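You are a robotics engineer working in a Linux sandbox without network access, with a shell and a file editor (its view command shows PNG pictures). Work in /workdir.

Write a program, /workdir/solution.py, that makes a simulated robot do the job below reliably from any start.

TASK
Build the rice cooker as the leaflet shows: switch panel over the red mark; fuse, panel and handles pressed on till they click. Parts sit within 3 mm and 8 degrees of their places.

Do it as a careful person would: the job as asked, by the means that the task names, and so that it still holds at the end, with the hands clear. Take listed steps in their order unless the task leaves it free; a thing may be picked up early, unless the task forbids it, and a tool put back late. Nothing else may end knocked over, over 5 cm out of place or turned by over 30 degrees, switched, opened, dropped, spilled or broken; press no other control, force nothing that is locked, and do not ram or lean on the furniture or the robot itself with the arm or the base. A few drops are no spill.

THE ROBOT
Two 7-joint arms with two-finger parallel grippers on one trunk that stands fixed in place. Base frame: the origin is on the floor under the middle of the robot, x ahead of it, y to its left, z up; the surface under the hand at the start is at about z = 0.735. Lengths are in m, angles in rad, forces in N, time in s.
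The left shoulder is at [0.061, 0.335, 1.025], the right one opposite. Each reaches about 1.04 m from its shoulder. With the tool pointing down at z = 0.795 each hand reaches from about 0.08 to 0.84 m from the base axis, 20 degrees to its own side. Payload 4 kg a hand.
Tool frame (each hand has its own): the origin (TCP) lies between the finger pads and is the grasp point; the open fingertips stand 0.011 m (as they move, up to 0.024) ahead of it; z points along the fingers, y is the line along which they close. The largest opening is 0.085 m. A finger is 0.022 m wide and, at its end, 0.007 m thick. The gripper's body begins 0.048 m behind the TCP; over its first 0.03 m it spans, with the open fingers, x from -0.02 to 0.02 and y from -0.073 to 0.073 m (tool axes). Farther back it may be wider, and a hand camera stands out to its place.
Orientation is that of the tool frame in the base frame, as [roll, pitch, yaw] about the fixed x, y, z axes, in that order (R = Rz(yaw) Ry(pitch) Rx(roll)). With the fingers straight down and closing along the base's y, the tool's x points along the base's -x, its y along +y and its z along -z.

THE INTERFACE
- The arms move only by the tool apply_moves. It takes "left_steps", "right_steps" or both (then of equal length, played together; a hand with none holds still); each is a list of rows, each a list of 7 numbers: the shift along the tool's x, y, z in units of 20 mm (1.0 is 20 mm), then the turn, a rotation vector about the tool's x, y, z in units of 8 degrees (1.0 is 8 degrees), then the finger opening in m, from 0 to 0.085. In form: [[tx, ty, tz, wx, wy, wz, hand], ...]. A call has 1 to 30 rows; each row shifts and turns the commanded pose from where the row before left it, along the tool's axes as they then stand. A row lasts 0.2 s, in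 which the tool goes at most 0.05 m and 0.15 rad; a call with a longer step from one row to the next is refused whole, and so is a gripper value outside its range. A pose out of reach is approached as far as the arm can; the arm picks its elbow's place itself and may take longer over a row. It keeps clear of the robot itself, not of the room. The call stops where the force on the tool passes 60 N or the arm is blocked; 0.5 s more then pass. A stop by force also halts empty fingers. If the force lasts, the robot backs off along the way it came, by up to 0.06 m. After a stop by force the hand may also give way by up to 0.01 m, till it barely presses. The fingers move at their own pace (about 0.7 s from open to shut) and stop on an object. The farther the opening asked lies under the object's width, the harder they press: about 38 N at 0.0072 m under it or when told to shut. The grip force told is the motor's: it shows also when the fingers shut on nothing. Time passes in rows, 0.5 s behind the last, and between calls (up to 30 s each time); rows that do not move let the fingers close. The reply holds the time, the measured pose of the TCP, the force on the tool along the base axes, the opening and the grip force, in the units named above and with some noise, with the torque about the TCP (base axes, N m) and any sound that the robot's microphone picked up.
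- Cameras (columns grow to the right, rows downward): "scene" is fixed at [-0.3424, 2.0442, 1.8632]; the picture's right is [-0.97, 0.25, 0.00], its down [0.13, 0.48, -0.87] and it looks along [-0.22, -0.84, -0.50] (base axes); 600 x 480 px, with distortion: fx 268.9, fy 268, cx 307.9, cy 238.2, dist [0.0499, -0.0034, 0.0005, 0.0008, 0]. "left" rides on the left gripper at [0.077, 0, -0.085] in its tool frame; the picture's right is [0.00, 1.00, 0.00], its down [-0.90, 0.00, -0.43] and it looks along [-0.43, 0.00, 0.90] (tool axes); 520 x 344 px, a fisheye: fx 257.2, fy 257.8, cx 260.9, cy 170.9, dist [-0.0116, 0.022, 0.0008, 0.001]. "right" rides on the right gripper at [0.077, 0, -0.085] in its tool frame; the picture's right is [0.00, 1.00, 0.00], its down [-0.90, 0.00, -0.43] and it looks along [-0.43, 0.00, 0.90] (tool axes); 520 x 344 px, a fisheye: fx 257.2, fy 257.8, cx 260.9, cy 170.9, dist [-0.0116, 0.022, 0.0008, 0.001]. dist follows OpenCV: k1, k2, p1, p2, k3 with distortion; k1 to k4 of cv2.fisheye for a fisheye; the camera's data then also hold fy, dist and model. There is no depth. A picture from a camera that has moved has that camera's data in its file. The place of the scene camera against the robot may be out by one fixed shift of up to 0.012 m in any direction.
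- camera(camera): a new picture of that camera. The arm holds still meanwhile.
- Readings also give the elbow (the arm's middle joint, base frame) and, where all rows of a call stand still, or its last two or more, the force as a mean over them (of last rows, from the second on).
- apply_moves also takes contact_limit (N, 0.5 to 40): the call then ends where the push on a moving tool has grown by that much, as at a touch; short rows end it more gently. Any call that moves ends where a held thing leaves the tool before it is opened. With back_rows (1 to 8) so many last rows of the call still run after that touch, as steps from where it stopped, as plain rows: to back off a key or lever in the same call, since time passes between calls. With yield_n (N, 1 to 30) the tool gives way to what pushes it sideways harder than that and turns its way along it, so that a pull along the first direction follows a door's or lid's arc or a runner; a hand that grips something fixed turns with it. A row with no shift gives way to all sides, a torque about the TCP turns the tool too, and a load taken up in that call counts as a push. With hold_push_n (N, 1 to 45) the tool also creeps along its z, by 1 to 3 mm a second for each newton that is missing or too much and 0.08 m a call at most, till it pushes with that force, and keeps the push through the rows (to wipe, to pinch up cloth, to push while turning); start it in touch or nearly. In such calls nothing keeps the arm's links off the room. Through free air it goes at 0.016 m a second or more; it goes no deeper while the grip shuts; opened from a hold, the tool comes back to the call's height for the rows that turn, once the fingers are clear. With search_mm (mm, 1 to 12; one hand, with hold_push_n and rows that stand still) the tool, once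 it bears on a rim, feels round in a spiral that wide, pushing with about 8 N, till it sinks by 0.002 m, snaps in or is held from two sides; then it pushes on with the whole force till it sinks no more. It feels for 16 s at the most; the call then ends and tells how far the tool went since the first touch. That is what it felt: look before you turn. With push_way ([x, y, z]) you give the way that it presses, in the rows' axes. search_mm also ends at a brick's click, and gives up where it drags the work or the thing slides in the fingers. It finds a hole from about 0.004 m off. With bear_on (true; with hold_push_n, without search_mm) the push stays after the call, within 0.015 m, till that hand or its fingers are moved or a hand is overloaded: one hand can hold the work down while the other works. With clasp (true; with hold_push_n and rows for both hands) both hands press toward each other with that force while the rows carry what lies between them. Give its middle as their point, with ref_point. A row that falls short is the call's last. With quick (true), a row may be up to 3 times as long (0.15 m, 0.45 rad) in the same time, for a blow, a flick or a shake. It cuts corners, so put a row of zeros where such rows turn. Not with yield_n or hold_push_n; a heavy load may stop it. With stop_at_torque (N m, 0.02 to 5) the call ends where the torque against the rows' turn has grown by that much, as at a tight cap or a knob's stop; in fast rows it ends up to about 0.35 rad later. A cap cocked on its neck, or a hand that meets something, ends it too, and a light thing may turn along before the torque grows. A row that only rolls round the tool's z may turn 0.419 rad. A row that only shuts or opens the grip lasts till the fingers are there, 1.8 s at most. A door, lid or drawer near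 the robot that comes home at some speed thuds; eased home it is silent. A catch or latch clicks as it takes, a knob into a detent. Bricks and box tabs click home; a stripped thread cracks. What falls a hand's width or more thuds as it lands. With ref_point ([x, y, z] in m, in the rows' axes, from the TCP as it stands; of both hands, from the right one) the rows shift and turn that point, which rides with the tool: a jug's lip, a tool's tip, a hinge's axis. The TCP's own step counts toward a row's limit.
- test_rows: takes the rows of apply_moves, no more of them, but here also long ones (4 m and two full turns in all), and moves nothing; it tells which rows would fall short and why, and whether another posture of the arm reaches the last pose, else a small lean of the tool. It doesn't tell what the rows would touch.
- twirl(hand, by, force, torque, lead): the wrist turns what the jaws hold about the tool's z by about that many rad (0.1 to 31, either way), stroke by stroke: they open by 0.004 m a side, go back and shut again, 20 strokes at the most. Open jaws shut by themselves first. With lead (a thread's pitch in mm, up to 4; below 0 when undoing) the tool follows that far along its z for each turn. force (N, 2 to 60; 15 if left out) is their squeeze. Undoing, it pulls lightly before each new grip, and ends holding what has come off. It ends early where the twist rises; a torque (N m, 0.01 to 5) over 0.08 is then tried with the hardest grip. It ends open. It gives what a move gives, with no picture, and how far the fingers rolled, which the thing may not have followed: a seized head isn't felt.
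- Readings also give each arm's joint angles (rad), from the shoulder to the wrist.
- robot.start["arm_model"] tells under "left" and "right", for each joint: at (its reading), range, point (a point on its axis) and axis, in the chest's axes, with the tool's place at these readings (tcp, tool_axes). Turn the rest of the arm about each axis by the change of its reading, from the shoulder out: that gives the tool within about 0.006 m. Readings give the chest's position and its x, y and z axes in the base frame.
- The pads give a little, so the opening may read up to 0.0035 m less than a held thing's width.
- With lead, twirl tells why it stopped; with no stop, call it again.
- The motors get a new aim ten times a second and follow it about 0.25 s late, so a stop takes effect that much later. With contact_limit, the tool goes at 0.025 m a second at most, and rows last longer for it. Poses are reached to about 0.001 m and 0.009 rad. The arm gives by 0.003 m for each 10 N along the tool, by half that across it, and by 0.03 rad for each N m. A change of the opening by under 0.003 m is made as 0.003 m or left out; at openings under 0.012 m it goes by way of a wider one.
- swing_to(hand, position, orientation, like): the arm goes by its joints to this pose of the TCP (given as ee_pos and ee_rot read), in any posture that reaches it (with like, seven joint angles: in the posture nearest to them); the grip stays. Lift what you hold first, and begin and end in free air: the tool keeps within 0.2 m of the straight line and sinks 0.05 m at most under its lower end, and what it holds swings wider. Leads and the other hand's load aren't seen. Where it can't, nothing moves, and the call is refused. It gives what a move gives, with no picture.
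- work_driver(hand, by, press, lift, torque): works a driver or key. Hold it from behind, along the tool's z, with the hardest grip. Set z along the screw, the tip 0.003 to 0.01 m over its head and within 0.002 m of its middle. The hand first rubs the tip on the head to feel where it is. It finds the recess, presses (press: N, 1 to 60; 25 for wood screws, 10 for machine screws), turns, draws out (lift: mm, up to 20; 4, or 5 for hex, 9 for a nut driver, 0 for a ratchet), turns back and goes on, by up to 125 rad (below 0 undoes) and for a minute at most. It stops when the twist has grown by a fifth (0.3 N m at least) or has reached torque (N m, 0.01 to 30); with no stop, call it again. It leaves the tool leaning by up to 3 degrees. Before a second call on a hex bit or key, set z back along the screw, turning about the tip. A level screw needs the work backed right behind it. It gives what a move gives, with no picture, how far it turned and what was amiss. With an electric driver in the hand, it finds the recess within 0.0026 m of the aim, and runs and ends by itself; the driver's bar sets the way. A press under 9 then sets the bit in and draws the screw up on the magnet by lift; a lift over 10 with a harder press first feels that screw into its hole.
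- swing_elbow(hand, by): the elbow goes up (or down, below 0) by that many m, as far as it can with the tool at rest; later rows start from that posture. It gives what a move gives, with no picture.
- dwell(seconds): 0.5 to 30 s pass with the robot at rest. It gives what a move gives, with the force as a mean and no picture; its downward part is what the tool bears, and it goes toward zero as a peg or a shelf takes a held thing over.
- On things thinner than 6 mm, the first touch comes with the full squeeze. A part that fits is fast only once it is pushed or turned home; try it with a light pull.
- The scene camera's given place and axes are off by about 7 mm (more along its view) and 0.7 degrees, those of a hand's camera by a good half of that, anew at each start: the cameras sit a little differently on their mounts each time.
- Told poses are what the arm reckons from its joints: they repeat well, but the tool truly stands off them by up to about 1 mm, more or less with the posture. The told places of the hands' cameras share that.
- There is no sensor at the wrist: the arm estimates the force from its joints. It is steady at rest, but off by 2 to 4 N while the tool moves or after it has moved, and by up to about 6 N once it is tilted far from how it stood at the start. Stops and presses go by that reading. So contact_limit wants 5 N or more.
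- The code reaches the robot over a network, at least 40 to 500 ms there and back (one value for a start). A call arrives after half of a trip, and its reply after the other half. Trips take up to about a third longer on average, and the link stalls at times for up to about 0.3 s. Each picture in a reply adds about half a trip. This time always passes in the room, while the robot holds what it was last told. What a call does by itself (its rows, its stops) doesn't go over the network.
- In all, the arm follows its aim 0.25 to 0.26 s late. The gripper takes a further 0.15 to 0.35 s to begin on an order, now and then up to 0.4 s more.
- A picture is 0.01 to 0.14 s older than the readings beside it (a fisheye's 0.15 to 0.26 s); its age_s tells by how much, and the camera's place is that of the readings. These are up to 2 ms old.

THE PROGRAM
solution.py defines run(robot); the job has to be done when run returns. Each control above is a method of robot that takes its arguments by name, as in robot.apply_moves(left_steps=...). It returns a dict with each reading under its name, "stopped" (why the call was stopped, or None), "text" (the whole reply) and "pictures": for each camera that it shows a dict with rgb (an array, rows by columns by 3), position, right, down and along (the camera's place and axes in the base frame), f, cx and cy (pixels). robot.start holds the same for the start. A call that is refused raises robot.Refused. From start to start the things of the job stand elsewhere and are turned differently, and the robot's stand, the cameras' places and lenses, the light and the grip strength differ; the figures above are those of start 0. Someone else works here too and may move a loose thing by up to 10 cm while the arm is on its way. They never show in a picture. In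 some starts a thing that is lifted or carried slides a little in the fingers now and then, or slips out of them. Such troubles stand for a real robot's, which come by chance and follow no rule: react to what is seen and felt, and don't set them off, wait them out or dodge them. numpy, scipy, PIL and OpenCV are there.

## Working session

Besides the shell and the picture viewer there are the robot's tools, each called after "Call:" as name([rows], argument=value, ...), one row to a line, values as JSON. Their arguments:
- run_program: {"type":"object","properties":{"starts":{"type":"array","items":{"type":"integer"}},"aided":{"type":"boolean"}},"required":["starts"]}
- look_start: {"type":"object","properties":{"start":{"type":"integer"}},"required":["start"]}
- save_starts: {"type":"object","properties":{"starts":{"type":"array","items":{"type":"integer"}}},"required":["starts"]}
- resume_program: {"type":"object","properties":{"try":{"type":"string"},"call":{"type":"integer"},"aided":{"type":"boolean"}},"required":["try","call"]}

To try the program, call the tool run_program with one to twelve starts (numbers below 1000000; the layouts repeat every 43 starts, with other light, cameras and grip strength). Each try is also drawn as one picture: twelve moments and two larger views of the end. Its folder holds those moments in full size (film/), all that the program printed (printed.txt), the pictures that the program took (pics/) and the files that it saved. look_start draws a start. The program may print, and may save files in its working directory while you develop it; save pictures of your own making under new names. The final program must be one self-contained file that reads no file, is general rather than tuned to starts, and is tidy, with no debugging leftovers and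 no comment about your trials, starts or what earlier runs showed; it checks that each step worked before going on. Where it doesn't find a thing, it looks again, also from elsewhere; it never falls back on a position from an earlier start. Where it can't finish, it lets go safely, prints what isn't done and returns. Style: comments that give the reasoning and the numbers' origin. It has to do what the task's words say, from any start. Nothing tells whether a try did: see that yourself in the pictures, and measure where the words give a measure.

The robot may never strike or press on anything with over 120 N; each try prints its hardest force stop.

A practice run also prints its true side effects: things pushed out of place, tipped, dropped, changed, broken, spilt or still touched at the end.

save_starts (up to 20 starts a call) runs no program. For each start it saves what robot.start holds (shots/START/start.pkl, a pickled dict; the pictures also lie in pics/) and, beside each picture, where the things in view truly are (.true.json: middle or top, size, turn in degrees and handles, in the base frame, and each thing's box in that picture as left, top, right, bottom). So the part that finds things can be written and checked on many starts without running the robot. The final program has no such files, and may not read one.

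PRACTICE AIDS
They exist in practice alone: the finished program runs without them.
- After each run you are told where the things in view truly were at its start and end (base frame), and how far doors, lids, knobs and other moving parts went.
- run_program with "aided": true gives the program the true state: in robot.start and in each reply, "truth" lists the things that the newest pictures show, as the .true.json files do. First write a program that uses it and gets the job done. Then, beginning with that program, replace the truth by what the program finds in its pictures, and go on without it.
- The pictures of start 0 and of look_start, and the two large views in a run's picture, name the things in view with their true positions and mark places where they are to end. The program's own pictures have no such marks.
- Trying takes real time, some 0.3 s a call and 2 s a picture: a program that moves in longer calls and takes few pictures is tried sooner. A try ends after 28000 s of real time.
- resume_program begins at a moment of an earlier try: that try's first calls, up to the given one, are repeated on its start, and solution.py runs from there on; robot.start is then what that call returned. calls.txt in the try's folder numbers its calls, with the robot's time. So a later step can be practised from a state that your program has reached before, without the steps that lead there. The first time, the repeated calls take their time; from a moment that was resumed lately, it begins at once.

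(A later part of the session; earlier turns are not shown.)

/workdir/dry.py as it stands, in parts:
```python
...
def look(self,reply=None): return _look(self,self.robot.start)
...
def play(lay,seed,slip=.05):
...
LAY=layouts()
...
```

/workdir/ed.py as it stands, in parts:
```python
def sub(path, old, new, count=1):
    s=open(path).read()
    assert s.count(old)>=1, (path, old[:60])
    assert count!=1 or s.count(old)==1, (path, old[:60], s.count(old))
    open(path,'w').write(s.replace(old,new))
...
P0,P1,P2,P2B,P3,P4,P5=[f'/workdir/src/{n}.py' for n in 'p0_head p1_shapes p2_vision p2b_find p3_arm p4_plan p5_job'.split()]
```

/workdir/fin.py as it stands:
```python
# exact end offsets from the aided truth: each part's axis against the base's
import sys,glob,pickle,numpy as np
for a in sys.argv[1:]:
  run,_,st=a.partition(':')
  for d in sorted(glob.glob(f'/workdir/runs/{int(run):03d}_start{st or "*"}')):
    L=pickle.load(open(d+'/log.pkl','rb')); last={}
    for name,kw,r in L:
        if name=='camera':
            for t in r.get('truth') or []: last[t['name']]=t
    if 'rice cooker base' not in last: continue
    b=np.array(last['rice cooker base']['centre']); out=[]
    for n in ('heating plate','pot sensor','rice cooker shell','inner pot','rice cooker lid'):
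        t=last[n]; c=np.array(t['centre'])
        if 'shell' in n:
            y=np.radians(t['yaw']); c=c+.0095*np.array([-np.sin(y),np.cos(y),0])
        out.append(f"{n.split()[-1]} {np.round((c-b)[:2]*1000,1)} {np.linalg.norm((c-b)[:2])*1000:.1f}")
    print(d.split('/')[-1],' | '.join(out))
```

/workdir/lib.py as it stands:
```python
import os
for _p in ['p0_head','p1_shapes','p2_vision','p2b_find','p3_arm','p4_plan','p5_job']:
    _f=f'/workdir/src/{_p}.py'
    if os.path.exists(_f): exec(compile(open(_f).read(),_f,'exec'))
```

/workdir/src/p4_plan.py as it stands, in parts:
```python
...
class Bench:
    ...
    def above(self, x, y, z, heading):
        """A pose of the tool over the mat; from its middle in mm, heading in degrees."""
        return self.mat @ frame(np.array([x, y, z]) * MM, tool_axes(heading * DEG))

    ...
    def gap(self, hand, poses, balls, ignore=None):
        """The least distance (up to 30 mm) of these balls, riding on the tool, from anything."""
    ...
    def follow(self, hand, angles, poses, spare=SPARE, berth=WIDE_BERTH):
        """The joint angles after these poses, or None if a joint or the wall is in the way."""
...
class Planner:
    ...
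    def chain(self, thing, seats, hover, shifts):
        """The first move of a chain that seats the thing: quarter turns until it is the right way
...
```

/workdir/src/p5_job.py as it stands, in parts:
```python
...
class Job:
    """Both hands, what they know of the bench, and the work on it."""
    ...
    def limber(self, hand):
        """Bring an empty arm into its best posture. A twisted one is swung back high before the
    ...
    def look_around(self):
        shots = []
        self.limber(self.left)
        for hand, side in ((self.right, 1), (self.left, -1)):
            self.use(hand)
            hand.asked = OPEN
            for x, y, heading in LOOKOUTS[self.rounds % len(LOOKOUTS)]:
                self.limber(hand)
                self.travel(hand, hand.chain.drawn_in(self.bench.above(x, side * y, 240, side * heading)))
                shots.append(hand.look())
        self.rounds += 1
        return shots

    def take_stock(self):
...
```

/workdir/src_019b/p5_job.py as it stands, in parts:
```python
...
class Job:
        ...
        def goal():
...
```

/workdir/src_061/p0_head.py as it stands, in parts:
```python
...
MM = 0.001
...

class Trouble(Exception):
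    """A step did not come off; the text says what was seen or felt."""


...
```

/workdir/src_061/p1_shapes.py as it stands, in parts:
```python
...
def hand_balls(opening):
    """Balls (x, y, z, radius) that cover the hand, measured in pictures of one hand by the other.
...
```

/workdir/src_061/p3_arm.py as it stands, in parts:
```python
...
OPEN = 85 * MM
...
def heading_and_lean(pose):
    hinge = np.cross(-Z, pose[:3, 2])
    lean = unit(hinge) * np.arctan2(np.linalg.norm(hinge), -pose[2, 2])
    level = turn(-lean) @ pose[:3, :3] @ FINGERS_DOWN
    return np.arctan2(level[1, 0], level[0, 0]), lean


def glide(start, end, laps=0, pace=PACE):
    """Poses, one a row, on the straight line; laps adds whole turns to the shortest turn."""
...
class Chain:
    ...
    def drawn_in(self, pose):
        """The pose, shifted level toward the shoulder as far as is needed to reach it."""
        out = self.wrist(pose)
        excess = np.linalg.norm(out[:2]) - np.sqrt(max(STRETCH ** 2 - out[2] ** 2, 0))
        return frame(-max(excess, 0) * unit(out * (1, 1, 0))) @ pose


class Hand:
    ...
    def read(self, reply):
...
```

```bash
cd /workdir; python fin.py 065; cat v/dry0.txt; grep -H "looking again\|gauge" runs/065_*/dev.txt | cut -c1-150
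```

```text
065_start423 plate [0. 0.] 0.0 | sensor [ 0. -1.] 1.0 | shell [-0.5 -0.5] 0.7 | pot [0. 0.] 0.0 | lid [0. 1.] 1.0
065_start424 plate [1. 1.] 1.4 | sensor [1. 0.] 1.0 | shell [0.4 1. ] 1.1 | pot [0. 0.] 0.0 | lid [0. 0.] 0.0
065_start425 plate [0. 1.] 1.0 | sensor [0. 1.] 1.0 | shell [0.5 1.3] 1.4 | pot [1. 0.] 1.0 | lid [1. 1.] 1.4
065_start426 plate [1. 1.] 1.4 | sensor [0. 1.] 1.0 | shell [0.5 0.3] 0.6 | pot [1. 0.] 1.0 | lid [1. 0.] 1.0
065_start427 plate [1. 0.] 1.0 | sensor [1. 0.] 1.0 | shell [2.5 0.3] 2.5 | pot [3. 0.] 3.0 | lid [ 2. -1.] 2.2
065_start428 plate [1. 0.] 1.0 | sensor [1. 0.] 1.0 | shell [1.3 0. ] 1.3 | pot [0. 0.] 0.0 | lid [1. 1.] 1.4
065_start429 plate [1. 1.] 1.4 | sensor [0. 1.] 1.0 | shell [0.5 1. ] 1.1 | pot [1. 1.] 1.4 | lid [0. 1.] 1.0
065_start469 plate [1. 1.] 1.4 | sensor [0. 1.] 1.0 | shell [0.5 1.2] 1.3 | pot [0. 1.] 1.0 | lid [0. 1.] 1.0
065_start472 plate [0. 0.] 0.0 | sensor [0. 0.] 0.0 | shell [0.5 0.2] 0.5 | pot [0. 0.] 0.0 | lid [-1.  0.] 1.0
0 0 19s 3 ok 
1 0 21s 3 ok 
2 0 30s 4 ok 
3 0 53s 2 ok 
4 0 268s 4 ok 
5 0 23s 3 ok 
6 0 27s 5 ok 
7 0 21s 3 ok 
8 0 22s 3 ok 
9 0 23s 4 ok 
10 0 64s 5 ok 
11 0 45s 6 ok 
12 0 74s 4 ok 
13 0 53s 4 ok 
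14 0 119s 3 ok 
15 0 53s 3 ok 
16 0 27s 5 ok {'the right hand has no clear way': 1}
17 0 22s 3 ok 
18 0 24s 5 ok 
19 0 29s 4 ok 
20 0 20s 2 ok 
21 0 24s 3 ok 
22 0 0s 0 FAIL CRASH 
23 0 34s 5 ok 
24 0 24s 3 ok 
25 0 23s 2 ok 
26 0 21s 4 ok 
27 0 25s 3 ok 
28 0 22s 3 ok {'no grip could bring the switch panel to its seat': 1}
29 0 19s 4 ok 
30 0 20s 4 ok {'the right hand has no clear way': 1}
31 0 18s 2 ok 
32 0 19s 4 ok 
33 0 17s 3 ok 
34 0 19s 3 ok 
35 0 16s 3 ok 
39 0 78s 5 ok 
42 0 20s 5 ok 
runs/065_start423/dev.txt:  gauge left 0.3 [  0.9 352. ]
runs/065_start423/dev.txt:  gauge right 0.4 [  0.91 351.  ]
runs/065_start424/dev.txt:  gauge left 1.2 [  0.95 343.  ]
runs/065_start424/dev.txt:  gauge right 0.1 [  0.93 351.  ]
runs/065_start424/dev.txt:the switch panel has slipped out of the fingers; looking again
runs/065_start425/dev.txt:  gauge left -0.2 [  0.93 355.  ]
runs/065_start425/dev.txt:  gauge right 0.1 [  0.93 351.  ]
runs/065_start425/dev.txt:the heating plate has slipped out of the fingers; looking again
runs/065_start425/dev.txt:the shell has not come up with the hand; looking again
runs/065_start425/dev.txt:the inner pot has slipped out of the fingers; looking again
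runs/065_start425/dev.txt:the inner pot has not come up with the hand; looking again
runs/065_start426/dev.txt:  gauge left -0.5 [  0.95 354.  ]
runs/065_start426/dev.txt:  gauge right 0.1 [  0.94 352.  ]
runs/065_start427/dev.txt:  gauge left 0.1 [  0.92 348.  ]
runs/065_start427/dev.txt:  gauge right -1.1 [  0.9 353. ]
runs/065_start427/dev.txt:the shell is not where it was; looking again
runs/065_start428/dev.txt:  gauge left 0.2 [  0.9 354. ]
runs/065_start428/dev.txt:  gauge right 0.6 [  0.93 352.  ]
runs/065_start429/dev.txt:  gauge left -0.2 [  0.91 343.  ]
runs/065_start429/dev.txt:  gauge right 0.3 [  0.94 352.  ]
runs/065_start469/dev.txt:  gauge left -0.2 [  0.94 353.  ]
runs/065_start469/dev.txt:  gauge right 0.7 [  0.95 354.  ]
runs/065_start469/dev.txt:the fingers did not close on the heating plate; looking again
runs/065_start472/dev.txt:  gauge left -0.8 [  0.91 338.  ]
runs/065_start472/dev.txt:  gauge right -0.1 [  0.93 352.  ]
runs/065_start472/dev.txt:the ceramic post is not where it was; looking again
```

```bash
cd /workdir && grep -n "centre\|shove\|SEAT\|looking again\|host\|push" runs/065_start427/dev.txt | tail -80 | cut -c1-220; echo; cat v/dry/22_0.txt | tail; grep -v lower v/dry/28_0.txt
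```

```text
92:  push 14 False
93:  push 18 False
95:  push 22 True
96:[231] t=437 switch arm SEAT right w9 [ 442. -106.  739.] h70 l0 -> [ 669. -173.  743.] h-6 l0
101:  [249] host base 0.79/229 d[-0.2  0.   0. ] r[ 0.   0.  -0.2] | t-e [-0.3 -0.4  0. ] tilt 0
103:  [256] host base 0.81/462 d[0.2 0.1 0. ] r[ 0.  0. -0.] | t-e [-0.5 -0.5  0. ] tilt 0
105:[257] t=485 sensor spring SEAT right w16 [532. -17. 741.] h-0 l0 -> [ 669. -172.  751.] h-6 l0
110:  [274] host base 0.76/426 d[ 0.3 -0.2  0. ] r[0.  0.  0.4] | t-e [-0.9 -0.3  0. ] tilt 0
112:  [281] host base 0.78/591 d[0.6 0.3 0. ] r[ 0.   0.  -0.3] | t-e [-1.4 -0.6  0. ] tilt 0
114:[281] t=525 heating plate SEAT right w52 [528. 122. 744.] h-11 l0 -> [ 669. -172.  755.] h-66 l0
119:  [299] host base 0.77/115 d[ 0. -1.  0.] r[ 0.   0.  -0.9] | t-e [-1.4  0.4  0. ] tilt 0
121:  [305] host base 0.71/224 d[-0.1  0.1  0. ] r[ 0.  0. -0.] | t-e [-1.3  0.3  0. ] tilt 0
128:[312] t=576 pot sensor SEAT right w25 [ 457. -295.  743.] h-45 l7 -> [ 669. -173.  768.] h-52 l7
133:  [328] host base 0.82/331 d[0.5 0.  0. ] r[0.  0.  0.9] | t-e [-1.8  0.3  0. ] tilt 0
135:  [335] host base 0.91/369 d[-0.2 -0.1  0. ] r[0.  0.  0.1] | t-e [-1.6  0.4  0. ] tilt 0
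167:[408] t=780 shell SEAT right w5 [695.  67. 785.] h128 l0 -> [ 669. -172.  751.] h129 l0
172:  [424] host base 0.85/299 d[ 0.  -0.3  0. ] r[ 0.   0.  -0.1] | t-e [-1.4 -0.3  0. ] tilt 0
174:  [431] host base 0.78/358 d[-0.3  0.4  0. ] r[ 0.  0. -0.] | t-e [-1.1 -0.7  0. ] tilt 0
177:  [436] host shell 0.92/240 d[ 0.9 -0.3  0. ] r[0.  0.  0.4] | t-e [-0.6 -1.3  0. ] tilt 0
178:  [436] host plate 0.73/169 d[ 0.9 -0.6  0. ] r[0.  0.  0.1] | t-e [-1.  -0.1 -0.2] tilt 0
180:  [441] host shell 0.92/229 d[-0.  -1.5  0. ] r[ 0.   0.  -0.4] | t-e [-0.6  0.1  0. ] tilt 0
181:  [441] host plate 0.83/181 d[-0.3  0.1  0. ] r[ 0.  0. -0.] | t-e [-0.7 -0.2 -0.2] tilt 0
182:  centre shell [-0.1 -0.3] [-0.3  1.3] [-0.2  0.5]
183:[441] t=836 side handle SEAT right w46 [453. -13. 743.] h-9 l0 -> [ 660. -269.  821.] h-96 l0
185:  [446] host shell 0.82/146 d[-0.1  0.9  0. ] r[ 0.   0.  -0.3] | t-e [-0.5 -0.8  0. ] tilt 0
190:  [463] host shell 0.79/110 d[ 0. -0.  0.] r[0.  0.  0.2] | t-e [-0.5 -0.8  0. ] tilt 0
192:  push 14 False
193:  push 18 False
195:  push 22 True
197:  [478] host shell 0.90/244 d[-0.6  2.3  0. ] r[0.  0.  1.3] | t-e [-1. -1.  0.] tilt 0
198:  [478] host plate 0.74/170 d[0.6 0.1 0. ] r[0.  0.  0.1] | t-e [-1.3 -0.4 -0.2] tilt 0
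200:  [483] host shell 0.85/255 d[-0.6 -1.6  0. ] r[0.  0.  0.2] | t-e [-0.4  0.6  0. ] tilt 0
201:  [483] host plate 0.88/182 d[-0.6 -0.   0. ] r[0.  0.  0.3] | t-e [-0.7 -0.3 -0.2] tilt 0
202:  centre shell [ 0.9 -1.8] [ 0.9 -0.3] [ 0.9 -1.1]
208:[490] t=928 side handle SEAT right w46 [411. 105. 743.] h83 l0 -> [676. -78. 821.] h85 l0
210:  [497] host shell 0.78/148 d[0.3 0.5 0. ] r[0.  0.  0.1] | t-e [-0.7  0.2  0. ] tilt 0
215:  [513] host shell 0.65/110 d[ 0.  -0.1  0. ] r[ 0.  0. -0.] | t-e [-0.7  0.3  0. ] tilt 0
217:  push 14 False
219:  push 18 True
221:  [527] host shell 0.91/277 d[-0.5 -0.6  0. ] r[ 0.   0.  -0.4] | t-e [-0.2 -1.2  0. ] tilt 0
222:  [527] host plate 0.73/169 d[ 0.3 -0.1  0. ] r[ 0.   0.  -0.2] | t-e [-1.  -0.2 -0.2] tilt 0
224:  [532] host shell 0.91/265 d[-0.  -1.4  0. ] r[ 0.  0. -0.] | t-e [-0.2  0.2  0. ] tilt 0
225:  [532] host plate 0.84/180 d[-0.1  0.   0. ] r[ 0.   0.  -0.1] | t-e [-0.9 -0.3 -0.2] tilt 0
226:  centre shell [ 1.3 -0.1] [1.3 1.3] [1.3 0.6]
248:[568] t=1073 switch panel SEAT right w46 [410. -15. 763.] h120 l7 -> [ 577. -166.  759.] h-5 l7
250:  [576] host shell 0.78/118 d[-0.2  0.6  0. ] r[ 0.   0.  -0.1] | t-e [ 0.1 -0.4  0. ] tilt 0
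256:  [599] host shell 0.76/95 d[-0.3  0.2  0. ] r[0.  0.  0.4] | t-e [ 0.4 -0.5  0. ] tilt 0
258:  push 14 False
259:  push 18 False
261:  push 22 True
263:  [615] host shell 0.89/295 d[0.1 1.3 0. ] r[0.  0.  0.2] | t-e [-0.7 -0.7  0. ] tilt 0
264:  [615] host plate 0.74/174 d[0.1 0.2 0. ] r[0.  0.  0.1] | t-e [-1.  -0.4 -0.2] tilt 0
266:  [620] host shell 0.88/300 d[-0.1 -1.6  0. ] r[ 0.  0. -0.] | t-e [-0.6  0.8  0. ] tilt 0
267:  [620] host plate 0.86/181 d[-0.4 -0.3  0. ] r[ 0.  0. -0.] | t-e [-0.6 -0.1 -0.2] tilt 0
268:  centre shell [ 1.8 -0.6] [1.5 0.7] [1.7 0.1]
270:  [627] host shell 0.60/176 d[-0.   0.1  0. ] r[0.  0.  0.1] | t-e [-0.6  0.8  0. ] tilt 0
271:  shove right 0 0
273:  [638] host shell 0.86/303 d[2.4 1.5 0. ] r[ 0.  0. -0.] | t-e [ 0.1 -0.7  0. ] tilt 0
274:  [638] host plate 0.76/174 d[0.4 0.4 0. ] r[ 0.  0. -0.] | t-e [-1.1 -0.5 -0.2] tilt 0
276:  [643] host shell 0.85/297 d[-0.2 -1.5  0. ] r[ 0.  0. -0.] | t-e [0.3 0.8 0. ] tilt 0
277:  [643] host plate 0.80/181 d[-0.4 -0.2  0. ] r[0.  0.  0.1] | t-e [-0.7 -0.3 -0.2] tilt 0
278:  centre shell [-0.3 -0.5] [-0.5  0.8] [-0.4  0.2]
279:[644] t=1211 inner pot SEAT right w8 [ 726. -417.  780.] h-90 l15 -> [ 670. -174.  786.] h-94 l15
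281:  [649] host shell 0.80/457 d[ 0. -0.  0.] r[0.  0.  0.2] | t-e [0.3 0.8 0. ] tilt 0
286:  [665] host shell 0.88/340 d[0.2 0.1 0. ] r[ 0.   0.  -0.1] | t-e [0.  0.7 0. ] tilt 0
288:  [673] host shell 0.74/394 d[-0.1 -0.   0. ] r[ 0.  0. -0.] | t-e [0.1 0.7 0. ] tilt 0
291:  [679] host pot 0.89/270 d[0.7 0.1 0. ] r[0. 0. 0.] | t-e [-0.1 -0.3 -0.7] tilt 0
292:  [679] host shell 0.98/44 d[0.2 1.3 0. ] r[ 0.  0. -0.] | t-e [-0.1 -0.6  0. ] tilt 0
294:  [684] host pot 0.80/270 d[ 0.1 -0.1  0. ] r[ 0.  0. -0.] | t-e [-0.2 -0.2 -0.7] tilt 0
295:  [684] host shell 0.98/61 d[ 0.  -0.6  0. ] r[0. 0. 0.] | t-e [-0.1  0.1  0. ] tilt 0
296:  centre inner pot [-0.6  0.5] [-0.6 -0. ] [-0.6  0.3]
297:[684] t=1280 lid SEAT right w30 [ 509. -425.  756.] h-90 l0 -> [ 671. -173.  856.] h-94 l0
299:  [689] host shell 0.84/426 d[ 0.  -0.5  0. ] r[0.  0.  0.1] | t-e [-0.2  0.6  0. ] tilt 0
304:  [704] host shell 0.85/96 d[ 0.1 -0.3  0. ] r[0.  0.  0.1] | t-e [-0.3  0.9  0. ] tilt 0
306:  [712] host shell 0.90/176 d[-0.3  0.1  0. ] r[ 0.   0.  -0.2] | t-e [-0.1  0.8  0. ] tilt 0
309:  [717] host lid 0.92/145 d[ 0.1 -0.1  0. ] r[ 0.  0. -0.] | t-e [-0.8 -0.9  0. ] tilt 0
310:  [717] host shell 0.98/51 d[0.2 1.1 0. ] r[ 0.   0.  -0.2] | t-e [-0.3 -0.3  0. ] tilt 0
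312:  [722] host lid 0.90/145 d[ 0.1 -0.2  0. ] r[ 0.  0. -0.] | t-e [-0.9 -0.7  0. ] tilt 0
313:  [722] host shell 0.98/81 d[ 0.2 -0.5  0. ] r[0.  0.  0.1] | t-e [-0.5  0.2  0. ] tilt 0
314:  centre lid [0.  0.7] [0.1 0.4] [0.1 0.5]

    ~~~~~~~~~~~~~~^^
  File "/workdir/dry.py", line 79, in take_stock
    self.look_around()
    ~~~~~~~~~~~~~~~~^^
  File "/workdir/src/p5_job.py", line 148, in look_around
    self.travel(hand, hand.chain.drawn_in(self.bench.above(x, side * y, 240, side * heading)))
    ~~~~~~~~~~~^^^^^^^^^^^^^^^^^^^^^^^^^^^^^^^^^^^^^^^^^^^^^^^^^^^^^^^^^^^^^^^^^^^^^^^^^^^^^^^
  File "/workdir/src/p5_job.py", line 92, in travel
    raise Trouble(f"the {hand.side} hand has no clear way")
lib.Trouble: the right hand has no clear way
ceramic post SEAT right w15 h90 l0 [518.  24. 746.] [ 650. -121.  743.]
ceramic post SEAT left w15 h-90 l0 [526.  66. 746.] [587. -84. 743.]
ceramic post SEAT right w15 h59 l7 [ 382. -169.  746.] [ 586. -156.  743.]
thermal fuse down left w26 h-98 l50 [513. 121. 741.] [498.  70. 735.]
thermal fuse SEAT right w12 h180 l0 [497.  70. 743.] [ 629. -159.  743.]
switch arm SEAT right w9 h-107 l7 [ 730. -196.  739.] [ 608. -120.  743.]
sensor spring SEAT right w16 h0 l0 [610.  -3. 741.] [ 608. -120.  751.]
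heating plate SEAT right w52 h-6 l0 [405. 208. 744.] [ 608. -120.  755.]
pot sensor SEAT right w25 h150 l7 [ 759. -260.  743.] [ 608. -120.  768.]
shell SEAT left w5 h-90 l0 [699. 133. 785.] [ 608. -120.  751.]
  shove right 0 0
side handle SEAT right w46 h7 l7 [ 477. -148.  743.] [ 607. -215.  821.]
  shove right 0 0
side handle SEAT left w46 h-154 l0 [398.  19. 743.] [610. -25. 821.]
  shove right 0 0
  push True
no grip could bring the switch panel to its seat; looking again
  shove right 0 0
switch panel down right w46 h-110 l0 [ 778. -350.  743.] [367.  17. 743.]
switch panel down left w46 h-109 l35 [357. -10. 743.] [358. -10. 735.]
switch panel SEAT left w46 h61 l7 [358.  -9. 763.] [ 516. -118.  759.]
  shove right 0 0
inner pot SEAT right w8 h-135 l15 [ 623. -353.  780.] [ 608. -120.  786.]
  shove right 0 0
lid SEAT right w30 h-17 l14 [ 336. -279.  756.] [ 608. -120.  856.]
  shove right 0 0
```

```bash
cd /workdir && cat fin.py; for r in 056 057 058 062; do python fin.py $r; done
```

```text
# exact end offsets from the aided truth: each part's axis against the base's
import sys,glob,pickle,numpy as np
for a in sys.argv[1:]:
  run,_,st=a.partition(':')
  for d in sorted(glob.glob(f'/workdir/runs/{int(run):03d}_start{st or "*"}')):
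    L=pickle.load(open(d+'/log.pkl','rb')); last={}
    for name,kw,r in L:
        if name=='camera':
            for t in r.get('truth') or []: last[t['name']]=t
    if 'rice cooker base' not in last: continue
    b=np.array(last['rice cooker base']['centre']); out=[]
    for n in ('heating plate','pot sensor','rice cooker shell','inner pot','rice cooker lid'):
        t=last[n]; c=np.array(t['centre'])
        if 'shell' in n:
            y=np.radians(t['yaw']); c=c+.0095*np.array([-np.sin(y),np.cos(y),0])
        out.append(f"{n.split()[-1]} {np.round((c-b)[:2]*1000,1)} {np.linalg.norm((c-b)[:2])*1000:.1f}")
    print(d.split('/')[-1],' | '.join(out))
056_start363 plate [ 0. -1.] 1.0 | sensor [-1. -1.] 1.4 | shell [-0.2 -1.5] 1.5 | pot [ 0. -1.] 1.0 | lid [ 0. -1.] 1.0
056_start364 plate [0. 0.] 0.0 | sensor [0. 0.] 0.0 | shell [0.6 0.1] 0.6 | pot [0. 0.] 0.0 | lid [ 1. -1.] 1.4
056_start365 plate [1. 0.] 1.0 | sensor [1. 1.] 1.4 | shell [1.5 0. ] 1.5 | pot [ 0. -1.] 1.0 | lid [1. 1.] 1.4
056_start366 plate [1. 0.] 1.0 | sensor [1. 0.] 1.0 | shell [ 1.5 -0.2] 1.5 | pot [1. 0.] 1.0 | lid [1. 0.] 1.0
056_start367 plate [0. 1.] 1.0 | sensor [0. 1.] 1.0 | shell [-0.6  1. ] 1.1 | pot [-1.  1.] 1.4 | lid [0. 1.] 1.0
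056_start368 plate [0. 0.] 0.0 | sensor [0. 0.] 0.0 | shell [0.5 0.5] 0.7 | pot [0. 0.] 0.0 | lid [1. 0.] 1.0
056_start369 plate [1. 0.] 1.0 | sensor [1. 0.] 1.0 | shell [1.5 0. ] 1.5 | pot [1. 0.] 1.0 | lid [1. 0.] 1.0
056_start370 plate [1. 1.] 1.4 | sensor [1. 0.] 1.0 | shell [1.5 0.2] 1.5 | pot [1. 0.] 1.0 | lid [2. 1.] 2.2
056_start371 plate [-1. -1.] 1.4 | sensor [-2. -1.] 2.2 | shell [-0.5 -1.5] 1.6 | pot [-1. -1.] 1.4 | lid [ 0. -1.] 1.0
056_start372 plate [1. 0.] 1.0 | sensor [1. 1.] 1.4 | shell [1.5 1. ] 1.8 | pot [1. 1.] 1.4 | lid [1. 0.] 1.0
056_start373 plate [0. 1.] 1.0 | sensor [0. 1.] 1.0 | shell [-0.7  1.5] 1.6 | pot [0. 1.] 1.0 | lid [-1.  0.] 1.0
056_start374 plate [1. 0.] 1.0 | sensor [0. 0.] 0.0 | shell [1.5 0.5] 1.6 | pot [1. 0.] 1.0 | lid [1. 0.] 1.0
057_start375 plate [0. 0.] 0.0 | sensor [0. 0.] 0.0 | shell [0.5 0. ] 0.5 | pot [0. 0.] 0.0 | lid [1. 0.] 1.0
057_start376 plate [0. 1.] 1.0 | sensor [0. 1.] 1.0 | shell [-0.5  1.2] 1.3 | pot [0. 1.] 1.0 | lid [0. 0.] 0.0
057_start377 plate [1. 1.] 1.4 | sensor [0. 1.] 1.0 | shell [0.5 0.2] 0.5 | pot [ 1. -1.] 1.4 | lid [1. 0.] 1.0
057_start378 plate [1. 1.] 1.4 | sensor [0. 1.] 1.0 | shell [1.5 0.2] 1.5 | pot [1. 1.] 1.4 | lid [1. 1.] 1.4
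057_start387 plate [2. 0.] 2.0 | sensor [2. 0.] 2.0 | shell [ 2.4 -0.3] 2.4 | pot [ 3. -1.] 3.2 | lid [3. 0.] 3.0
057_start388 plate [0. 1.] 1.0 | sensor [0. 2.] 2.0 | shell [-0.5  1.5] 1.6 | pot [0. 1.] 1.0 | lid [0. 1.] 1.0
057_start389 plate [1. 0.] 1.0 | sensor [1. 0.] 1.0 | shell [ 2.5 -0.3] 2.5 | pot [2. 0.] 2.0 | lid [2. 0.] 2.0
057_start390 plate [0. 0.] 0.0 | sensor [0. 1.] 1.0 | shell [0.4 0. ] 0.4 | pot [ 1. -1.] 1.4 | lid [1. 0.] 1.0
057_start391 plate [0. 0.] 0.0 | sensor [1. 0.] 1.0 | shell [ 0.4 -1.2] 1.2 | pot [ 0. -1.] 1.0 | lid [ 0. -1.] 1.0
057_start392 plate [1. 1.] 1.4 | sensor [2. 1.] 2.2 | shell [1.5 0.8] 1.7 | pot [2. 1.] 2.2 | lid [1. 0.] 1.0
057_start393 plate [1. 0.] 1.0 | sensor [1. 0.] 1.0 | shell [ 1.5 -0.2] 1.5 | pot [1. 0.] 1.0 | lid [ 1. -1.] 1.4
057_start394 plate [1. 1.] 1.4 | sensor [1. 0.] 1.0 | shell [1.5 0.2] 1.5 | pot [1. 1.] 1.4 | lid [1. 1.] 1.4
058_start395 plate [0. 0.] 0.0 | sensor [ 0. -1.] 1.0 | shell [ 1.4 -0.7] 1.6 | pot [ -7. -30.] 30.8 | lid [-204. -186.] 276.1
058_start396 plate [1. 0.] 1.0 | sensor [ 1. -1.] 1.4 | shell [1.5 0.2] 1.5 | pot [1. 0.] 1.0 | lid [1. 0.] 1.0
058_start397 plate [2. 0.] 2.0 | sensor [2. 1.] 2.2 | shell [1.5 0.8] 1.7 | pot [1. 1.] 1.4 | lid [1. 0.] 1.0
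058_start398 plate [2. 0.] 2.0 | sensor [2. 0.] 2.0 | shell [1.4 0. ] 1.4 | pot [1. 0.] 1.0 | lid [2. 0.] 2.0
058_start399 plate [0. 0.] 0.0 | sensor [0. 1.] 1.0 | shell [0.2 0.5] 0.5 | pot [0. 0.] 0.0 | lid [ 0. -1.] 1.0
058_start400 plate [0. 0.] 0.0 | sensor [ 0. -1.] 1.0 | shell [0.5 0.2] 0.5 | pot [0. 0.] 0.0 | lid [0. 1.] 1.0
058_start401 plate [1. 0.] 1.0 | sensor [1. 0.] 1.0 | shell [1.5 0.2] 1.5 | pot [1. 0.] 1.0 | lid [1. 0.] 1.0
058_start402 plate [0. 0.] 0.0 | sensor [0. 0.] 0.0 | shell [-0.5 -0.2] 0.5 | pot [ 0. -1.] 1.0 | lid [-1. -1.] 1.4
058_start403 plate [ 1. -1.] 1.4 | sensor [ 1. -1.] 1.4 | shell [ 0.9 -2.2] 2.4 | pot [ 1. -2.] 2.2 | lid [ 0. -2.] 2.0
058_start404 plate [0. 0.] 0.0 | sensor [0. 0.] 0.0 | shell [0.5 0.2] 0.5 | pot [0. 1.] 1.0 | lid [0. 0.] 0.0
058_start405 plate [1. 0.] 1.0 | sensor [ 0. -1.] 1.0 | shell [1.5 0.5] 1.6 | pot [1. 0.] 1.0 | lid [ 1. -1.] 1.4
058_start406 plate [ 1. -1.] 1.4 | sensor [ 1. -1.] 1.4 | shell [-0.  -0.4] 0.4 | pot [ 0. -1.] 1.0 | lid [ 0. -1.] 1.0
062_start407 plate [0. 1.] 1.0 | sensor [0. 0.] 0.0 | shell [-0.5  0.9] 1.1 | pot [-1.  1.] 1.4 | lid [-1.  1.] 1.4
062_start408 plate [1. 0.] 1.0 | sensor [1. 0.] 1.0 | shell [0.5 0. ] 0.5 | pot [ 1. -1.] 1.4 | lid [0. 0.] 0.0
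062_start409 plate [1. 1.] 1.4 | sensor [1. 0.] 1.0 | shell [0.5 1. ] 1.1 | pot [1. 1.] 1.4 | lid [0. 1.] 1.0
062_start410 plate [ 0. -1.] 1.0 | sensor [ 0. -1.] 1.0 | shell [-0.6 -0.2] 0.6 | pot [0. 0.] 0.0 | lid [-1.  0.] 1.0
062_start411 plate [1. 0.] 1.0 | sensor [1. 0.] 1.0 | shell [ 2.5 -0.5] 2.5 | pot [ 2. -1.] 2.2 | lid [ 1. -1.] 1.4
062_start412 plate [1. 0.] 1.0 | sensor [ 1. -1.] 1.4 | shell [ 1.5 -0.2] 1.5 | pot [1. 0.] 1.0 | lid [1. 0.] 1.0
062_start413 plate [1. 1.] 1.4 | sensor [1. 1.] 1.4 | shell [1.5 1. ] 1.8 | pot [1. 0.] 1.0 | lid [1. 0.] 1.0
062_start414 plate [0. 0.] 0.0 | sensor [0. 1.] 1.0 | shell [-0.3  0.5] 0.6 | pot [0. 1.] 1.0 | lid [0. 1.] 1.0
062_start415 plate [1. 0.] 1.0 | sensor [1. 0.] 1.0 | shell [ 0.5 -0.3] 0.6 | pot [1. 0.] 1.0 | lid [0. 0.] 0.0
062_start416 plate [1. 1.] 1.4 | sensor [1. 1.] 1.4 | shell [0.5 0.5] 0.7 | pot [1. 1.] 1.4 | lid [1. 0.] 1.0
062_start417 plate [0. 0.] 0.0 | sensor [0. 1.] 1.0 | shell [1.5 0.3] 1.5 | pot [1. 0.] 1.0 | lid [0. 0.] 0.0
062_start418 plate [1. 1.] 1.4 | sensor [0. 0.] 0.0 | shell [0.5 1.2] 1.3 | pot [0. 1.] 1.0 | lid [1. 0.] 1.0
```

```bash
cd /workdir && cat src/p3_arm.py; grep -v lower v/dry/16_0.txt | grep -B3 -A3 "clear way"; grep -v lower v/dry/30_0.txt | grep -B3 -A3 "clear way"; grep -v lower v/dry/4_0.txt
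```

```text
# ---------------------------------------------------------------- arms

OPEN = 85 * MM
STRETCH = 0.725         # shoulder to wrist: 10 mm short of a straight arm
FOLDED = 0.315          # the same with the elbow 0.2 rad short of its limit
PACE, TURNING = 45 * MM, 0.14                 # a row may take 50 mm and 0.15 rad
TOUCH = 6               # N: the least contact that the arm tells from its own motion
SPRINGINESS = 0.7 * MM  # for each newton: read off as a push is taken back step by step
SAG = 0.85 * MM         # the cameras' heights show the tool this much under its reading
FINGERS_DOWN = np.diag([-1.0, 1, -1])


def tool_axes(heading, lean=(0, 0, 0)):
    """Fingers down with the camera facing along the heading, then leant by a level turn."""
    return turn(lean) @ turn(heading * Z) @ FINGERS_DOWN


def heading_and_lean(pose):
    hinge = np.cross(-Z, pose[:3, 2])
    lean = unit(hinge) * np.arctan2(np.linalg.norm(hinge), -pose[2, 2])
    level = turn(-lean) @ pose[:3, :3] @ FINGERS_DOWN
    return np.arctan2(level[1, 0], level[0, 0]), lean


def glide(start, end, laps=0, pace=PACE):
    """Poses, one a row, on the straight line; laps adds whole turns to the shortest turn."""
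    (heading, lean), (last_heading, last_lean) = heading_and_lean(start), heading_and_lean(end)
    swing = (last_heading - heading + np.pi) % (2 * np.pi) - np.pi + 2 * np.pi * laps
    shift, tip = end[:3, 3] - start[:3, 3], last_lean - lean
    count = 1 + int(max(np.linalg.norm(shift) / pace, (abs(swing) + np.linalg.norm(tip)) / TURNING))
    return [frame(start[:3, 3] + share * shift, tool_axes(heading + share * swing, lean + share * tip))
            for share in np.arange(1, count + 1) / count]


class Chain:
    """The joints of one arm, from the robot's own model of it."""

    def __init__(self, model, chest):
        self.zero, self.limits = np.array(model["at"]), np.array(model["range"])
        self.axes = unit(np.array(model["axis"]) @ chest[:3, :3].T)
        self.points = carry(chest, np.array(model["point"]))
        self.tool = chest @ frame(
            model["tcp"], Rotation.from_matrix(np.transpose(model["tool_axes"])).as_matrix())
        self.shoulder = self.points[1]
        self.upper_arm, self.forearm = np.linalg.norm(self.points[[3, 5]] - self.points[[1, 3]], axis=1)

    def forward(self, angles):
        """The tool's pose, and a point and the direction of each joint's axis."""
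        rotation, shift, points, axes = np.eye(3), np.zeros(3), [], []
        for axis, point, change in zip(self.axes, self.points, angles - self.zero):
            points.append(rotation @ point + shift)
            axes.append(rotation @ axis)
            rotation = rotation @ turn(axis * change)
            shift = points[-1] - rotation @ point
        return frame(shift, rotation) @ self.tool, np.array(points), np.array(axes)

    def follow(self, angles, poses, spare):
        """The joint angles and elbow places on the way through these poses, or None where a
        joint gets nearer to its limit than spare. Like the robot, it moves the joints least."""
        # A straight wrist loses a way of turning, so it keeps to the side that it is bent to.
        limits = self.limits.copy()
        limits[5, int(angles[5] < 0)] = 0
        least = np.minimum(limits[:, 0] + spare, angles - 0.01)
        most = np.maximum(limits[:, 1] - spare, angles + 0.01)
        elbows = []
        for pose in poses:
            for _ in range(2):
                tool, points, axes = self.forward(angles)
                miss = np.r_[pose[:3, 3] - tool[:3, 3],
                             cv2.Rodrigues(pose[:3, :3] @ tool[:3, :3].T)[0][:, 0]]
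                rates = np.c_[np.cross(axes, tool[:3, 3] - points), axes]
                angles = angles + rates @ np.linalg.solve(rates.T @ rates + 1e-4 * np.eye(6), miss)
            if np.any(angles < least) or np.any(angles > most):
                return None
            elbows.append(points[3])
        return angles, np.array(elbows)

    def wrist(self, poses):
        """The way from the shoulder to the wrist."""
        return poses[..., :3, 3] - WRIST * poses[..., :3, 2] - self.shoulder

    def leeway(self, poses):
        """How far the arm, elbow up, is from too straight or too folded at each of these poses.
        The wrist's bend has to lie between 0.3 and 1.85 rad; a radian of it counts as 0.15 m."""
        along, length = unit(self.wrist(poses)), np.linalg.norm(self.wrist(poses), axis=-1)
        droop = np.arccos(np.clip((self.forearm ** 2 + length ** 2 - self.upper_arm ** 2)
                                  / (2 * self.forearm * length), -1, 1))[..., None]
        forearm = np.cos(droop) * along - np.sin(droop) * unit(Z - along * along[..., 2:])
        bend = np.arccos(np.clip((forearm * poses[..., :3, 2]).sum(-1), -1, 1))
        margins = STRETCH - length, length - FOLDED, 0.15 * (bend - 0.3), 0.15 * (1.85 - bend)
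        return np.min(margins, axis=0)

    def drawn_in(self, pose):
        """The pose, shifted level toward the shoulder as far as is needed to reach it."""
        out = self.wrist(pose)
        excess = np.linalg.norm(out[:2]) - np.sqrt(max(STRETCH ** 2 - out[2] ** 2, 0))
        return frame(-max(excess, 0) * unit(out * (1, 1, 0))) @ pose


class Hand:
    """One arm with its gripper and camera."""

    def __init__(self, robot, side):
        self.robot, self.side, self.eye = robot, side, Eye()
        start = robot.start
        self.chain = Chain(start["arm_model"][side],
                           frame(start["chest position"], np.transpose(start["chest axes"])))
        # What it carries, that thing's pose in the tool, its width there, and where it was taken.
        self.load = self.hold = self.width = self.origin = None
        self.clicked = self.gauged = False
        self.droop = 0                                    # how far it stands lower than most arms do
        self.read(start)
        self.aim, self.asked = self.pose, OPEN
        self.look(start)

    def read(self, reply):
        def own(name):
            return np.array(reply[f"{self.side}_{name}"])

        self.pose = frame(own("ee_pos") - self.droop * Z,
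                          Rotation.from_euler("xyz", own("ee_rot")).as_matrix())
        self.angles, self.opening = own("joint angles"), float(own("opening"))
        self.stopped = reply["stopped"]
        self.clicked |= any(sound in reply.get("heard", "") for sound in ("snap", "click"))
        if self.load:
            self.load.pose = self.pose @ self.hold

    def correct_height(self, droop):
        self.droop, self.pose, self.aim = droop, raised(self.pose, -droop), raised(self.aim, -droop)

    def _send(self, poses, **options):
        """One call that goes through the poses, one a row."""
        rows = []
        for before, after in zip([self.aim] + poses, poses):
            step = inverse(before) @ after
            rows.append([*(step[:3, 3] / (20 * MM)).tolist(),
                         *(turn_vector(step[:3, :3]) / (8 * DEG)).tolist(), float(self.asked)])
        self.read(self.robot.apply_moves(**{f"{self.side}_steps": rows}, **options))
        self.aim = self.pose if self.stopped else poses[-1]
        if self.load and not self.holds():                # a grip that has given way may take again
            self.opening = float(self.robot.dwell(seconds=2)[f"{self.side}_opening"])
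        if self.load and not self.holds():
            raise Trouble(f"the {self.load.kind.name} has slipped out of the fingers")

    def holds(self):
        """Whether the fingers stand as far apart as their load is wide, less what the pads give."""
        return abs(self.opening - self.width) < 3 * MM

    def play(self, poses, feeling=False):
        """Go through the poses in free air; feeling, it goes slowly and stops at a light touch."""
        for first in range(0, len(poses), 30):
            self._send(poses[first:first + 30], **{"contact_limit": 2 * TOUCH} if feeling else {})
            if self.stopped:
                raise Trouble(f"the {self.side} hand was {self.stopped}")
            # Rows count from the commanded pose, which the arm trails by up to 0.5 mm. So the
            # aim is kept by reckoning, and only drawn toward the readings.
            trail = self.pose[:3, 3] - self.aim[:3, 3]
            trust = 1 if feeling or np.linalg.norm(trail) > 1.5 * MM else 0.25
            twist = turn_vector(self.pose[:3, :3] @ self.aim[:3, :3].T)
            self.aim = nudged(self.aim, trust * np.r_[trail, twist], np.eye(3), self.aim[:3, 3])

    def ease_to(self, pose, pace=8 * MM):
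        """A slow straight move with two rows of rest, that ends within 0.3 mm."""
        self.play(glide(self.aim, pose, pace=pace) + [pose, pose])

    def sink_to(self, height, pace):
        """Go straight down to this height, or to the first touch; it ends without pressing.
        Feeling moves come out up to 5 % long or short, so each stretch starts from the reading."""
        line = self.aim
        while True:
            poses = glide(self.aim, raised(line, height - line[2, 3]), pace=pace)
            self._send(poses[:30], contact_limit=TOUCH)
            self.aim = raised(line, self.pose[2, 3] - line[2, 3])
            if self.stopped:
                return
            if len(poses) <= 30:
                break
        if self.pose[2, 3] > height + MM:
            self._send([raised(self.aim, self.pose[2, 3] - height - 0.5 * MM)])
            self.aim = raised(line, self.pose[2, 3] - line[2, 3])

    def push(self, force, goal):
        """Press straight down with this force and, once it bears, shift the aim level to the goal.
        The push lasts after the call: the aim then lies under the tool by the arm's give."""
        aside = (goal - self.aim)[:3, 3] * (1, 1, 0)
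        poses = [frame(share * aside) @ self.aim for share in np.clip(np.arange(-1, 9) / 4, 0, 1)]
        self._send(poses, hold_push_n=force, push_way=(-self.aim[2, :3]).tolist())
        if not self.stopped:
            self.aim = raised(self.aim, self.pose[2, 3] - force * SPRINGINESS - self.aim[2, 3])

    def grip(self, opening):
        self.asked = np.clip(opening, 0, OPEN)
        self._send([self.aim] * 2)

    def lift_elbow(self, allowed=60 * MM):
        """The elbow creeps sideways from move to move; at its highest it is clear of the wall."""
        elbow, wrist = self.chain.forward(self.angles)[1][[3, 5]] - self.chain.shoulder
        if abs(elbow @ unit(np.cross(wrist, Z))) > allowed:
            self.read(self.robot.swing_elbow(hand=self.side, by=0.2))
            self.aim = self.pose

    def plain_posture(self):
        """Shoulder and wrist can each be bent the other way, with the joints on either side of the
        bend half a turn on. Of these postures, the one that keeps them far from their limits."""
        angles = self.angles.copy()
        shoulder, wrist = angles[:3], angles[4:]
        for joints, twisted in ((shoulder, np.abs(shoulder[::2]).sum() > np.pi), (wrist, wrist[1] < 0)):
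            if twisted:
                joints[:] = joints * (1, -1, 1) - np.sign(joints) * (np.pi, 0, np.pi)
        return angles

    def untwist(self):
        """Swing into the plain posture, with the fingers down."""
        axes = Rotation.from_matrix(tool_axes(heading_and_lean(self.aim)[0]))
        self.read(self.robot.swing_to(hand=self.side, position=self.aim[:3, 3].tolist(),
                                      orientation=axes.as_euler("xyz").tolist(),
                                      like=self.plain_posture().tolist()))
        self.aim = self.pose

    def look(self, reply=None):
        picture = (reply or self.robot.camera(camera=self.side))["pictures"][self.side]
        self.shot = Shot(picture, self.eye, raised(self.pose, -SAG), self.opening)
        return self.shot

    def imagine(self, tool):
        """The camera as it would stand at another pose, to tell what would be in sight there."""
        return Shot(self.shot.picture, self.eye, tool, OPEN)
side handle SEAT right w46 h-68 l7 [ 383. -222.  743.] [658. -20. 821.]
  shove right 0 0
switch panel down right w46 h-105 l40 [ 417. -304.  743.] [359. -24. 735.]
the right hand has no clear way; looking again
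  put back 0 -3 0.046
  shove right 0 0
switch panel down right w46 h76 l35 [ 418. -303.  743.] [359. -24. 735.]
side handle SEAT left w46 h-78 l0 [363.  -4. 743.] [624.   7. 821.]
  shove right 0 0
switch panel down right w46 h-66 l40 [ 496. -184.  743.] [363.  -4. 735.]
the right hand has no clear way; looking again
  put back 0 -3 0.046
  shove right 0 0
switch panel down right w46 h114 l35 [ 496. -185.  743.] [363.  -4. 735.]
ceramic post SEAT right w15 h90 l0 [604.  -6. 746.] [ 701. -148.  743.]
ceramic post SEAT right w15 h90 l0 [523.  -6. 746.] [ 642. -105.  743.]
ceramic post SEAT right w15 h90 l0 [455. -50. 746.] [ 635. -177.  743.]
thermal fuse down right w16 h68 l28 [798. -67. 741.] [415.  10. 741.]
thermal fuse down left w26 h-143 l55 [409.   4. 741.] [409.   5. 735.]
thermal fuse SEAT right w12 h120 l0 [409.   4. 743.] [ 678. -184.  743.]
switch arm SEAT right w9 h59 l7 [ 455. -165.  739.] [ 660. -143.  743.]
sensor spring SEAT right w16 h15 l14 [ 792. -132.  741.] [ 660. -143.  751.]
heating plate SEAT left w52 h-117 l14 [507. 125. 744.] [ 660. -143.  755.]
pot sensor SEAT right w25 h150 l14 [ 810. -295.  743.] [ 660. -143.  768.]
shell SEAT left w5 h-90 l14 [761.  80. 785.] [ 659. -143.  751.]
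  shove right 0 0
side handle SEAT right w46 h140 l0 [ 731. -289.  743.] [ 648. -238.  821.]
  shove right 0 0
side handle SEAT right w46 h-24 l7 [ 527. -119.  743.] [670. -49. 821.]
  shove right 0 0
switch panel down right w46 h-37 l0 [ 518. -216.  743.] [386.   1. 743.]
switch panel down right w46 h144 l35 [409. -16. 743.] [409. -15. 735.]
  limber [-1.04 -0.93 -1.45  2.07 -0.13  0.67 -1.06]
switch panel SEAT left w46 h150 l7 [409. -16. 763.] [ 568. -132.  759.]
  shove left 16 -16
  limber [ 0.68  0.28  0.32  1.6  -0.09  1.27 -1.91]
inner pot SEAT right w8 h90 l15 [ 738. -427.  780.] [ 659. -143.  786.]
  shove right 0 0
lid SEAT right w30 h-90 l0 [ 465. -388.  756.] [ 659. -143.  856.]
  shove right 0 0
```

```bash
cd /workdir && cat > t122.py <<'EOF'
import dry
from dry import *
import builtins
P=builtins.print
_travel=Job.travel
def travel(self,hand,goal,feeling=False):
    try: return _travel(self,hand,goal,feeling)
    except Trouble:
        P('no way',hand.side,np.round(hand.aim[:3,3]/MM),np.round(goal[:3,3]/MM),np.round(hand.angles,2),np.degrees(heading_and_lean(hand.aim)[0]),np.degrees(heading_and_lean(goal)[0]))
        for laps in (0,1,-1):
            P(laps,hand.chain.follow(hand.angles,[hand.chain.drawn_in(p) for p in glide(hand.aim,goal,laps)],-.3) is not None,
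              self.bench.follow(hand,hand.angles,[hand.chain.drawn_in(p) for p in glide(hand.aim,goal,laps)],-.3,.006) is not None)
        P('gap',self.bench.gap(hand,[hand.aim],hand_balls(OPEN)),self.bench.gap(hand,[goal],hand_balls(OPEN)))
        raise
Job.travel=travel
try: play(22,0)
except Trouble as e: P(e)
D=LAY[28]
for n,p in D['things']: P(n,np.round(p[:3,3]/MM),np.round(p[2,:3]))
P(D['mat'][:3,3])
EOF
python t122.py; ls -d runs/*_start{22,65,108,151,194,237,280,323,366,409,28,71,114,157,200,243,286,329,372,415} 2>/dev/null; grep -h "down\|SEAT\|again" runs/062_start415/dev.txt | cut -c1-150
```

```text
no way right [ 343. -307. 1049.] [ 477. -302.  975.] [-1.38 -0.11 -1.3   1.87 -0.11  1.3  -3.03] 0.2058205487094755 90.0
0 True False
1 False False
-1 False False
gap 0.03 0.03
the right hand has no clear way
shell [700. 132. 735.] [0. 0. 1.]
base [ 607. -120.  735.] [0. 0. 1.]
inner pot [ 622. -353.  735.] [0. 0. 1.]
lid [ 335. -279.  735.] [0. 0. 1.]
heating plate [404. 209. 735.] [0. 0. 1.]
switch panel [ 832. -361.  743.] [-0.  1. -0.]
thermal fuse [514. 130. 741.] [-0.  1. -0.]
switch arm [ 731. -196.  735.] [0. 0. 1.]
side handle [399.  20. 735.] [0. 0. 1.]
side handle [ 476. -147.  735.] [0. 0. 1.]
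pot sensor [ 759. -260.  735.] [0. 0. 1.]
sensor spring [610.  -3. 735.] [0. 0. 1.]
ceramic post [525.  66. 735.] [0. 0. 1.]
ceramic post [519.  24. 735.] [0. 0. 1.]
ceramic post [ 382. -170.  735.] [0. 0. 1.]
[ 0.62  -0.11   0.735]
runs/033_start22
runs/033_start28
runs/035_start28
runs/045_start280
runs/045_start286
runs/046_start286
runs/051_start323
runs/051_start329
runs/056_start366
runs/056_start372
runs/062_start409
runs/062_start415
[42] t=110 ceramic post SEAT right w15 [519.  24. 746.] h90 l0 -> [ 649. -120.  743.] h90 l0
[66] t=150 ceramic post SEAT left w15 [525.  66. 746.] h-90 l0 -> [587. -84. 743.] h-90 l0
[91] t=195 ceramic post SEAT right w15 [ 382. -170.  746.] h45 l7 -> [ 586. -157.  743.] h45 l7
[126] t=261 thermal fuse down left w26 [513. 121. 741.] h-98 l50 -> [500.  90. 735.] h-90 l40
[158] t=322 thermal fuse SEAT right w12 [500.  89. 743.] h179 l0 -> [ 630. -159.  743.] h89 l0
the thermal fuse is not where it was; looking again
[195] t=412 thermal fuse SEAT right w12 [420. 102. 743.] h180 l0 -> [ 629. -159.  743.] h90 l0
[238] t=495 switch arm SEAT right w9 [ 731. -197.  739.] h72 l7 -> [ 608. -121.  743.] h180 l7
[264] t=542 sensor spring SEAT right w16 [610.  -3. 741.] h180 l0 -> [ 607. -121.  751.] h180 l0
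[289] t=582 heating plate SEAT right w52 [404. 209. 744.] h174 l0 -> [ 607. -121.  755.] h135 l0
the heating plate has slipped out of the fingers; looking again
[327] t=651 heating plate SEAT right w52 [425. 175. 744.] h96 l0 -> [ 607. -120.  755.] h60 l0
[359] t=739 pot sensor SEAT right w25 [ 759. -260.  743.] h150 l7 -> [ 608. -120.  768.] h150 l7
[431] t=883 shell SEAT left w5 [700. 132. 785.] h-91 l0 -> [ 608. -120.  751.] h-91 l0
[467] t=953 side handle SEAT right w46 [ 477. -148.  743.] h6 l7 -> [ 605. -217.  821.] h88 l7
[510] t=1040 side handle SEAT right w46 [400.  21. 743.] h-155 l0 -> [610. -26. 821.] h-91 l0
no grip could bring the switch panel to its seat; looking again
[608] t=1242 switch panel down right w46 [ 779. -347.  743.] h48 l7 -> [339.   9. 743.] h138 l7
[654] t=1329 switch panel down right w46 [361.  -9. 743.] h-42 l35 -> [360. -10. 735.] h-60 l55
[684] t=1387 switch panel SEAT right w46 [360.  -9. 763.] h121 l7 -> [ 516. -118.  759.] h-2 l7
[782] t=1571 inner pot SEAT right w8 [ 622. -353.  780.] h-135 l15 -> [ 608. -121.  786.] h-137 l15
[844] t=1683 lid SEAT right w30 [ 335. -279.  756.] h-135 l14 -> [ 608. -120.  856.] h-92 l14
```

```bash
cd /workdir && grep -n "class Trouble" -A3 src/p0_head.py && cat > e47.py <<'EOF'
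from ed import *
s=open(P0).read()
i=s.index('class Trouble'); j=s.index('\n\n\n',i)
s=s[:j]+'''


class NoWay(Trouble):
    """A hand has not set off, because every way was barred."""'''+s[j:]
open(P0,'w').write(s)
sub(P5, '''            raise Trouble(f"the {hand.side} hand has no clear way")''', '''            raise NoWay(f"the {hand.side} hand has no clear way")''')
sub(P5, '''                self.limber(hand)
                self.travel(hand, hand.chain.drawn_in(self.bench.above(x, side * y, 240, side * heading)))
                shots.append(hand.look())
''', '''                self.limber(hand)
                lookout = self.bench.above(x, side * y, 240, side * heading)
                with suppress(NoWay):                     # the other pictures will have to do
                    self.travel(hand, hand.chain.drawn_in(lookout))
                    shots.append(hand.look())
''')
EOF
python e47.py && sh b.sh && python dry.py "[0]" "[22]" && (nohup python dry.py "[1,3,5]" > v/dry1.txt 2>&1 &) ; (nohup python dry.py "[2,4,6]" "sorted(LAY)[::-1]" > v/dry2.txt 2>&1 &); sleep 500; cat v/dry1.txt v/dry2.txt
```

```text
31:class Trouble(Exception):
32-    """A step did not come off; the text says what was seen or felt."""
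33-
34-
22 0 1s 0 FAIL CRASH 
0 1 20s 3 ok 
1 1 133s 4 ok {'no grip could bring the switch panel to its seat': 1}
2 1 57s 5 ok 
3 1 19s 2 ok 
4 1 82s 5 ok {'no grip could bring the ceramic post to its seat': 1}
5 1 24s 3 ok 
6 1 51s 6 ok {'no grip could bring the ceramic post to its seat': 4}
7 1 22s 4 ok 
8 1 34s 8 ok {'no grip could bring the thermal fuse to its seat': 1}
9 1 29s 8 ok 
42 2 26s 7 ok {'the right hand has no clear way': 1}
41 2 22s 4 ok 
40 2 30s 6 ok 
39 2 91s 5 ok 
38 2 30s 8 ok 
37 2 23s 4 ok 
36 2 73s 3 ok 
35 2 44s 3 ok 
34 2 23s 3 ok 
33 2 22s 3 ok 
32 2 31s 8 ok 
31 2 22s 2 ok 
30 2 27s 6 ok {'no grip could bring the side handle to its seat': 1}
29 2 24s 5 ok 
```

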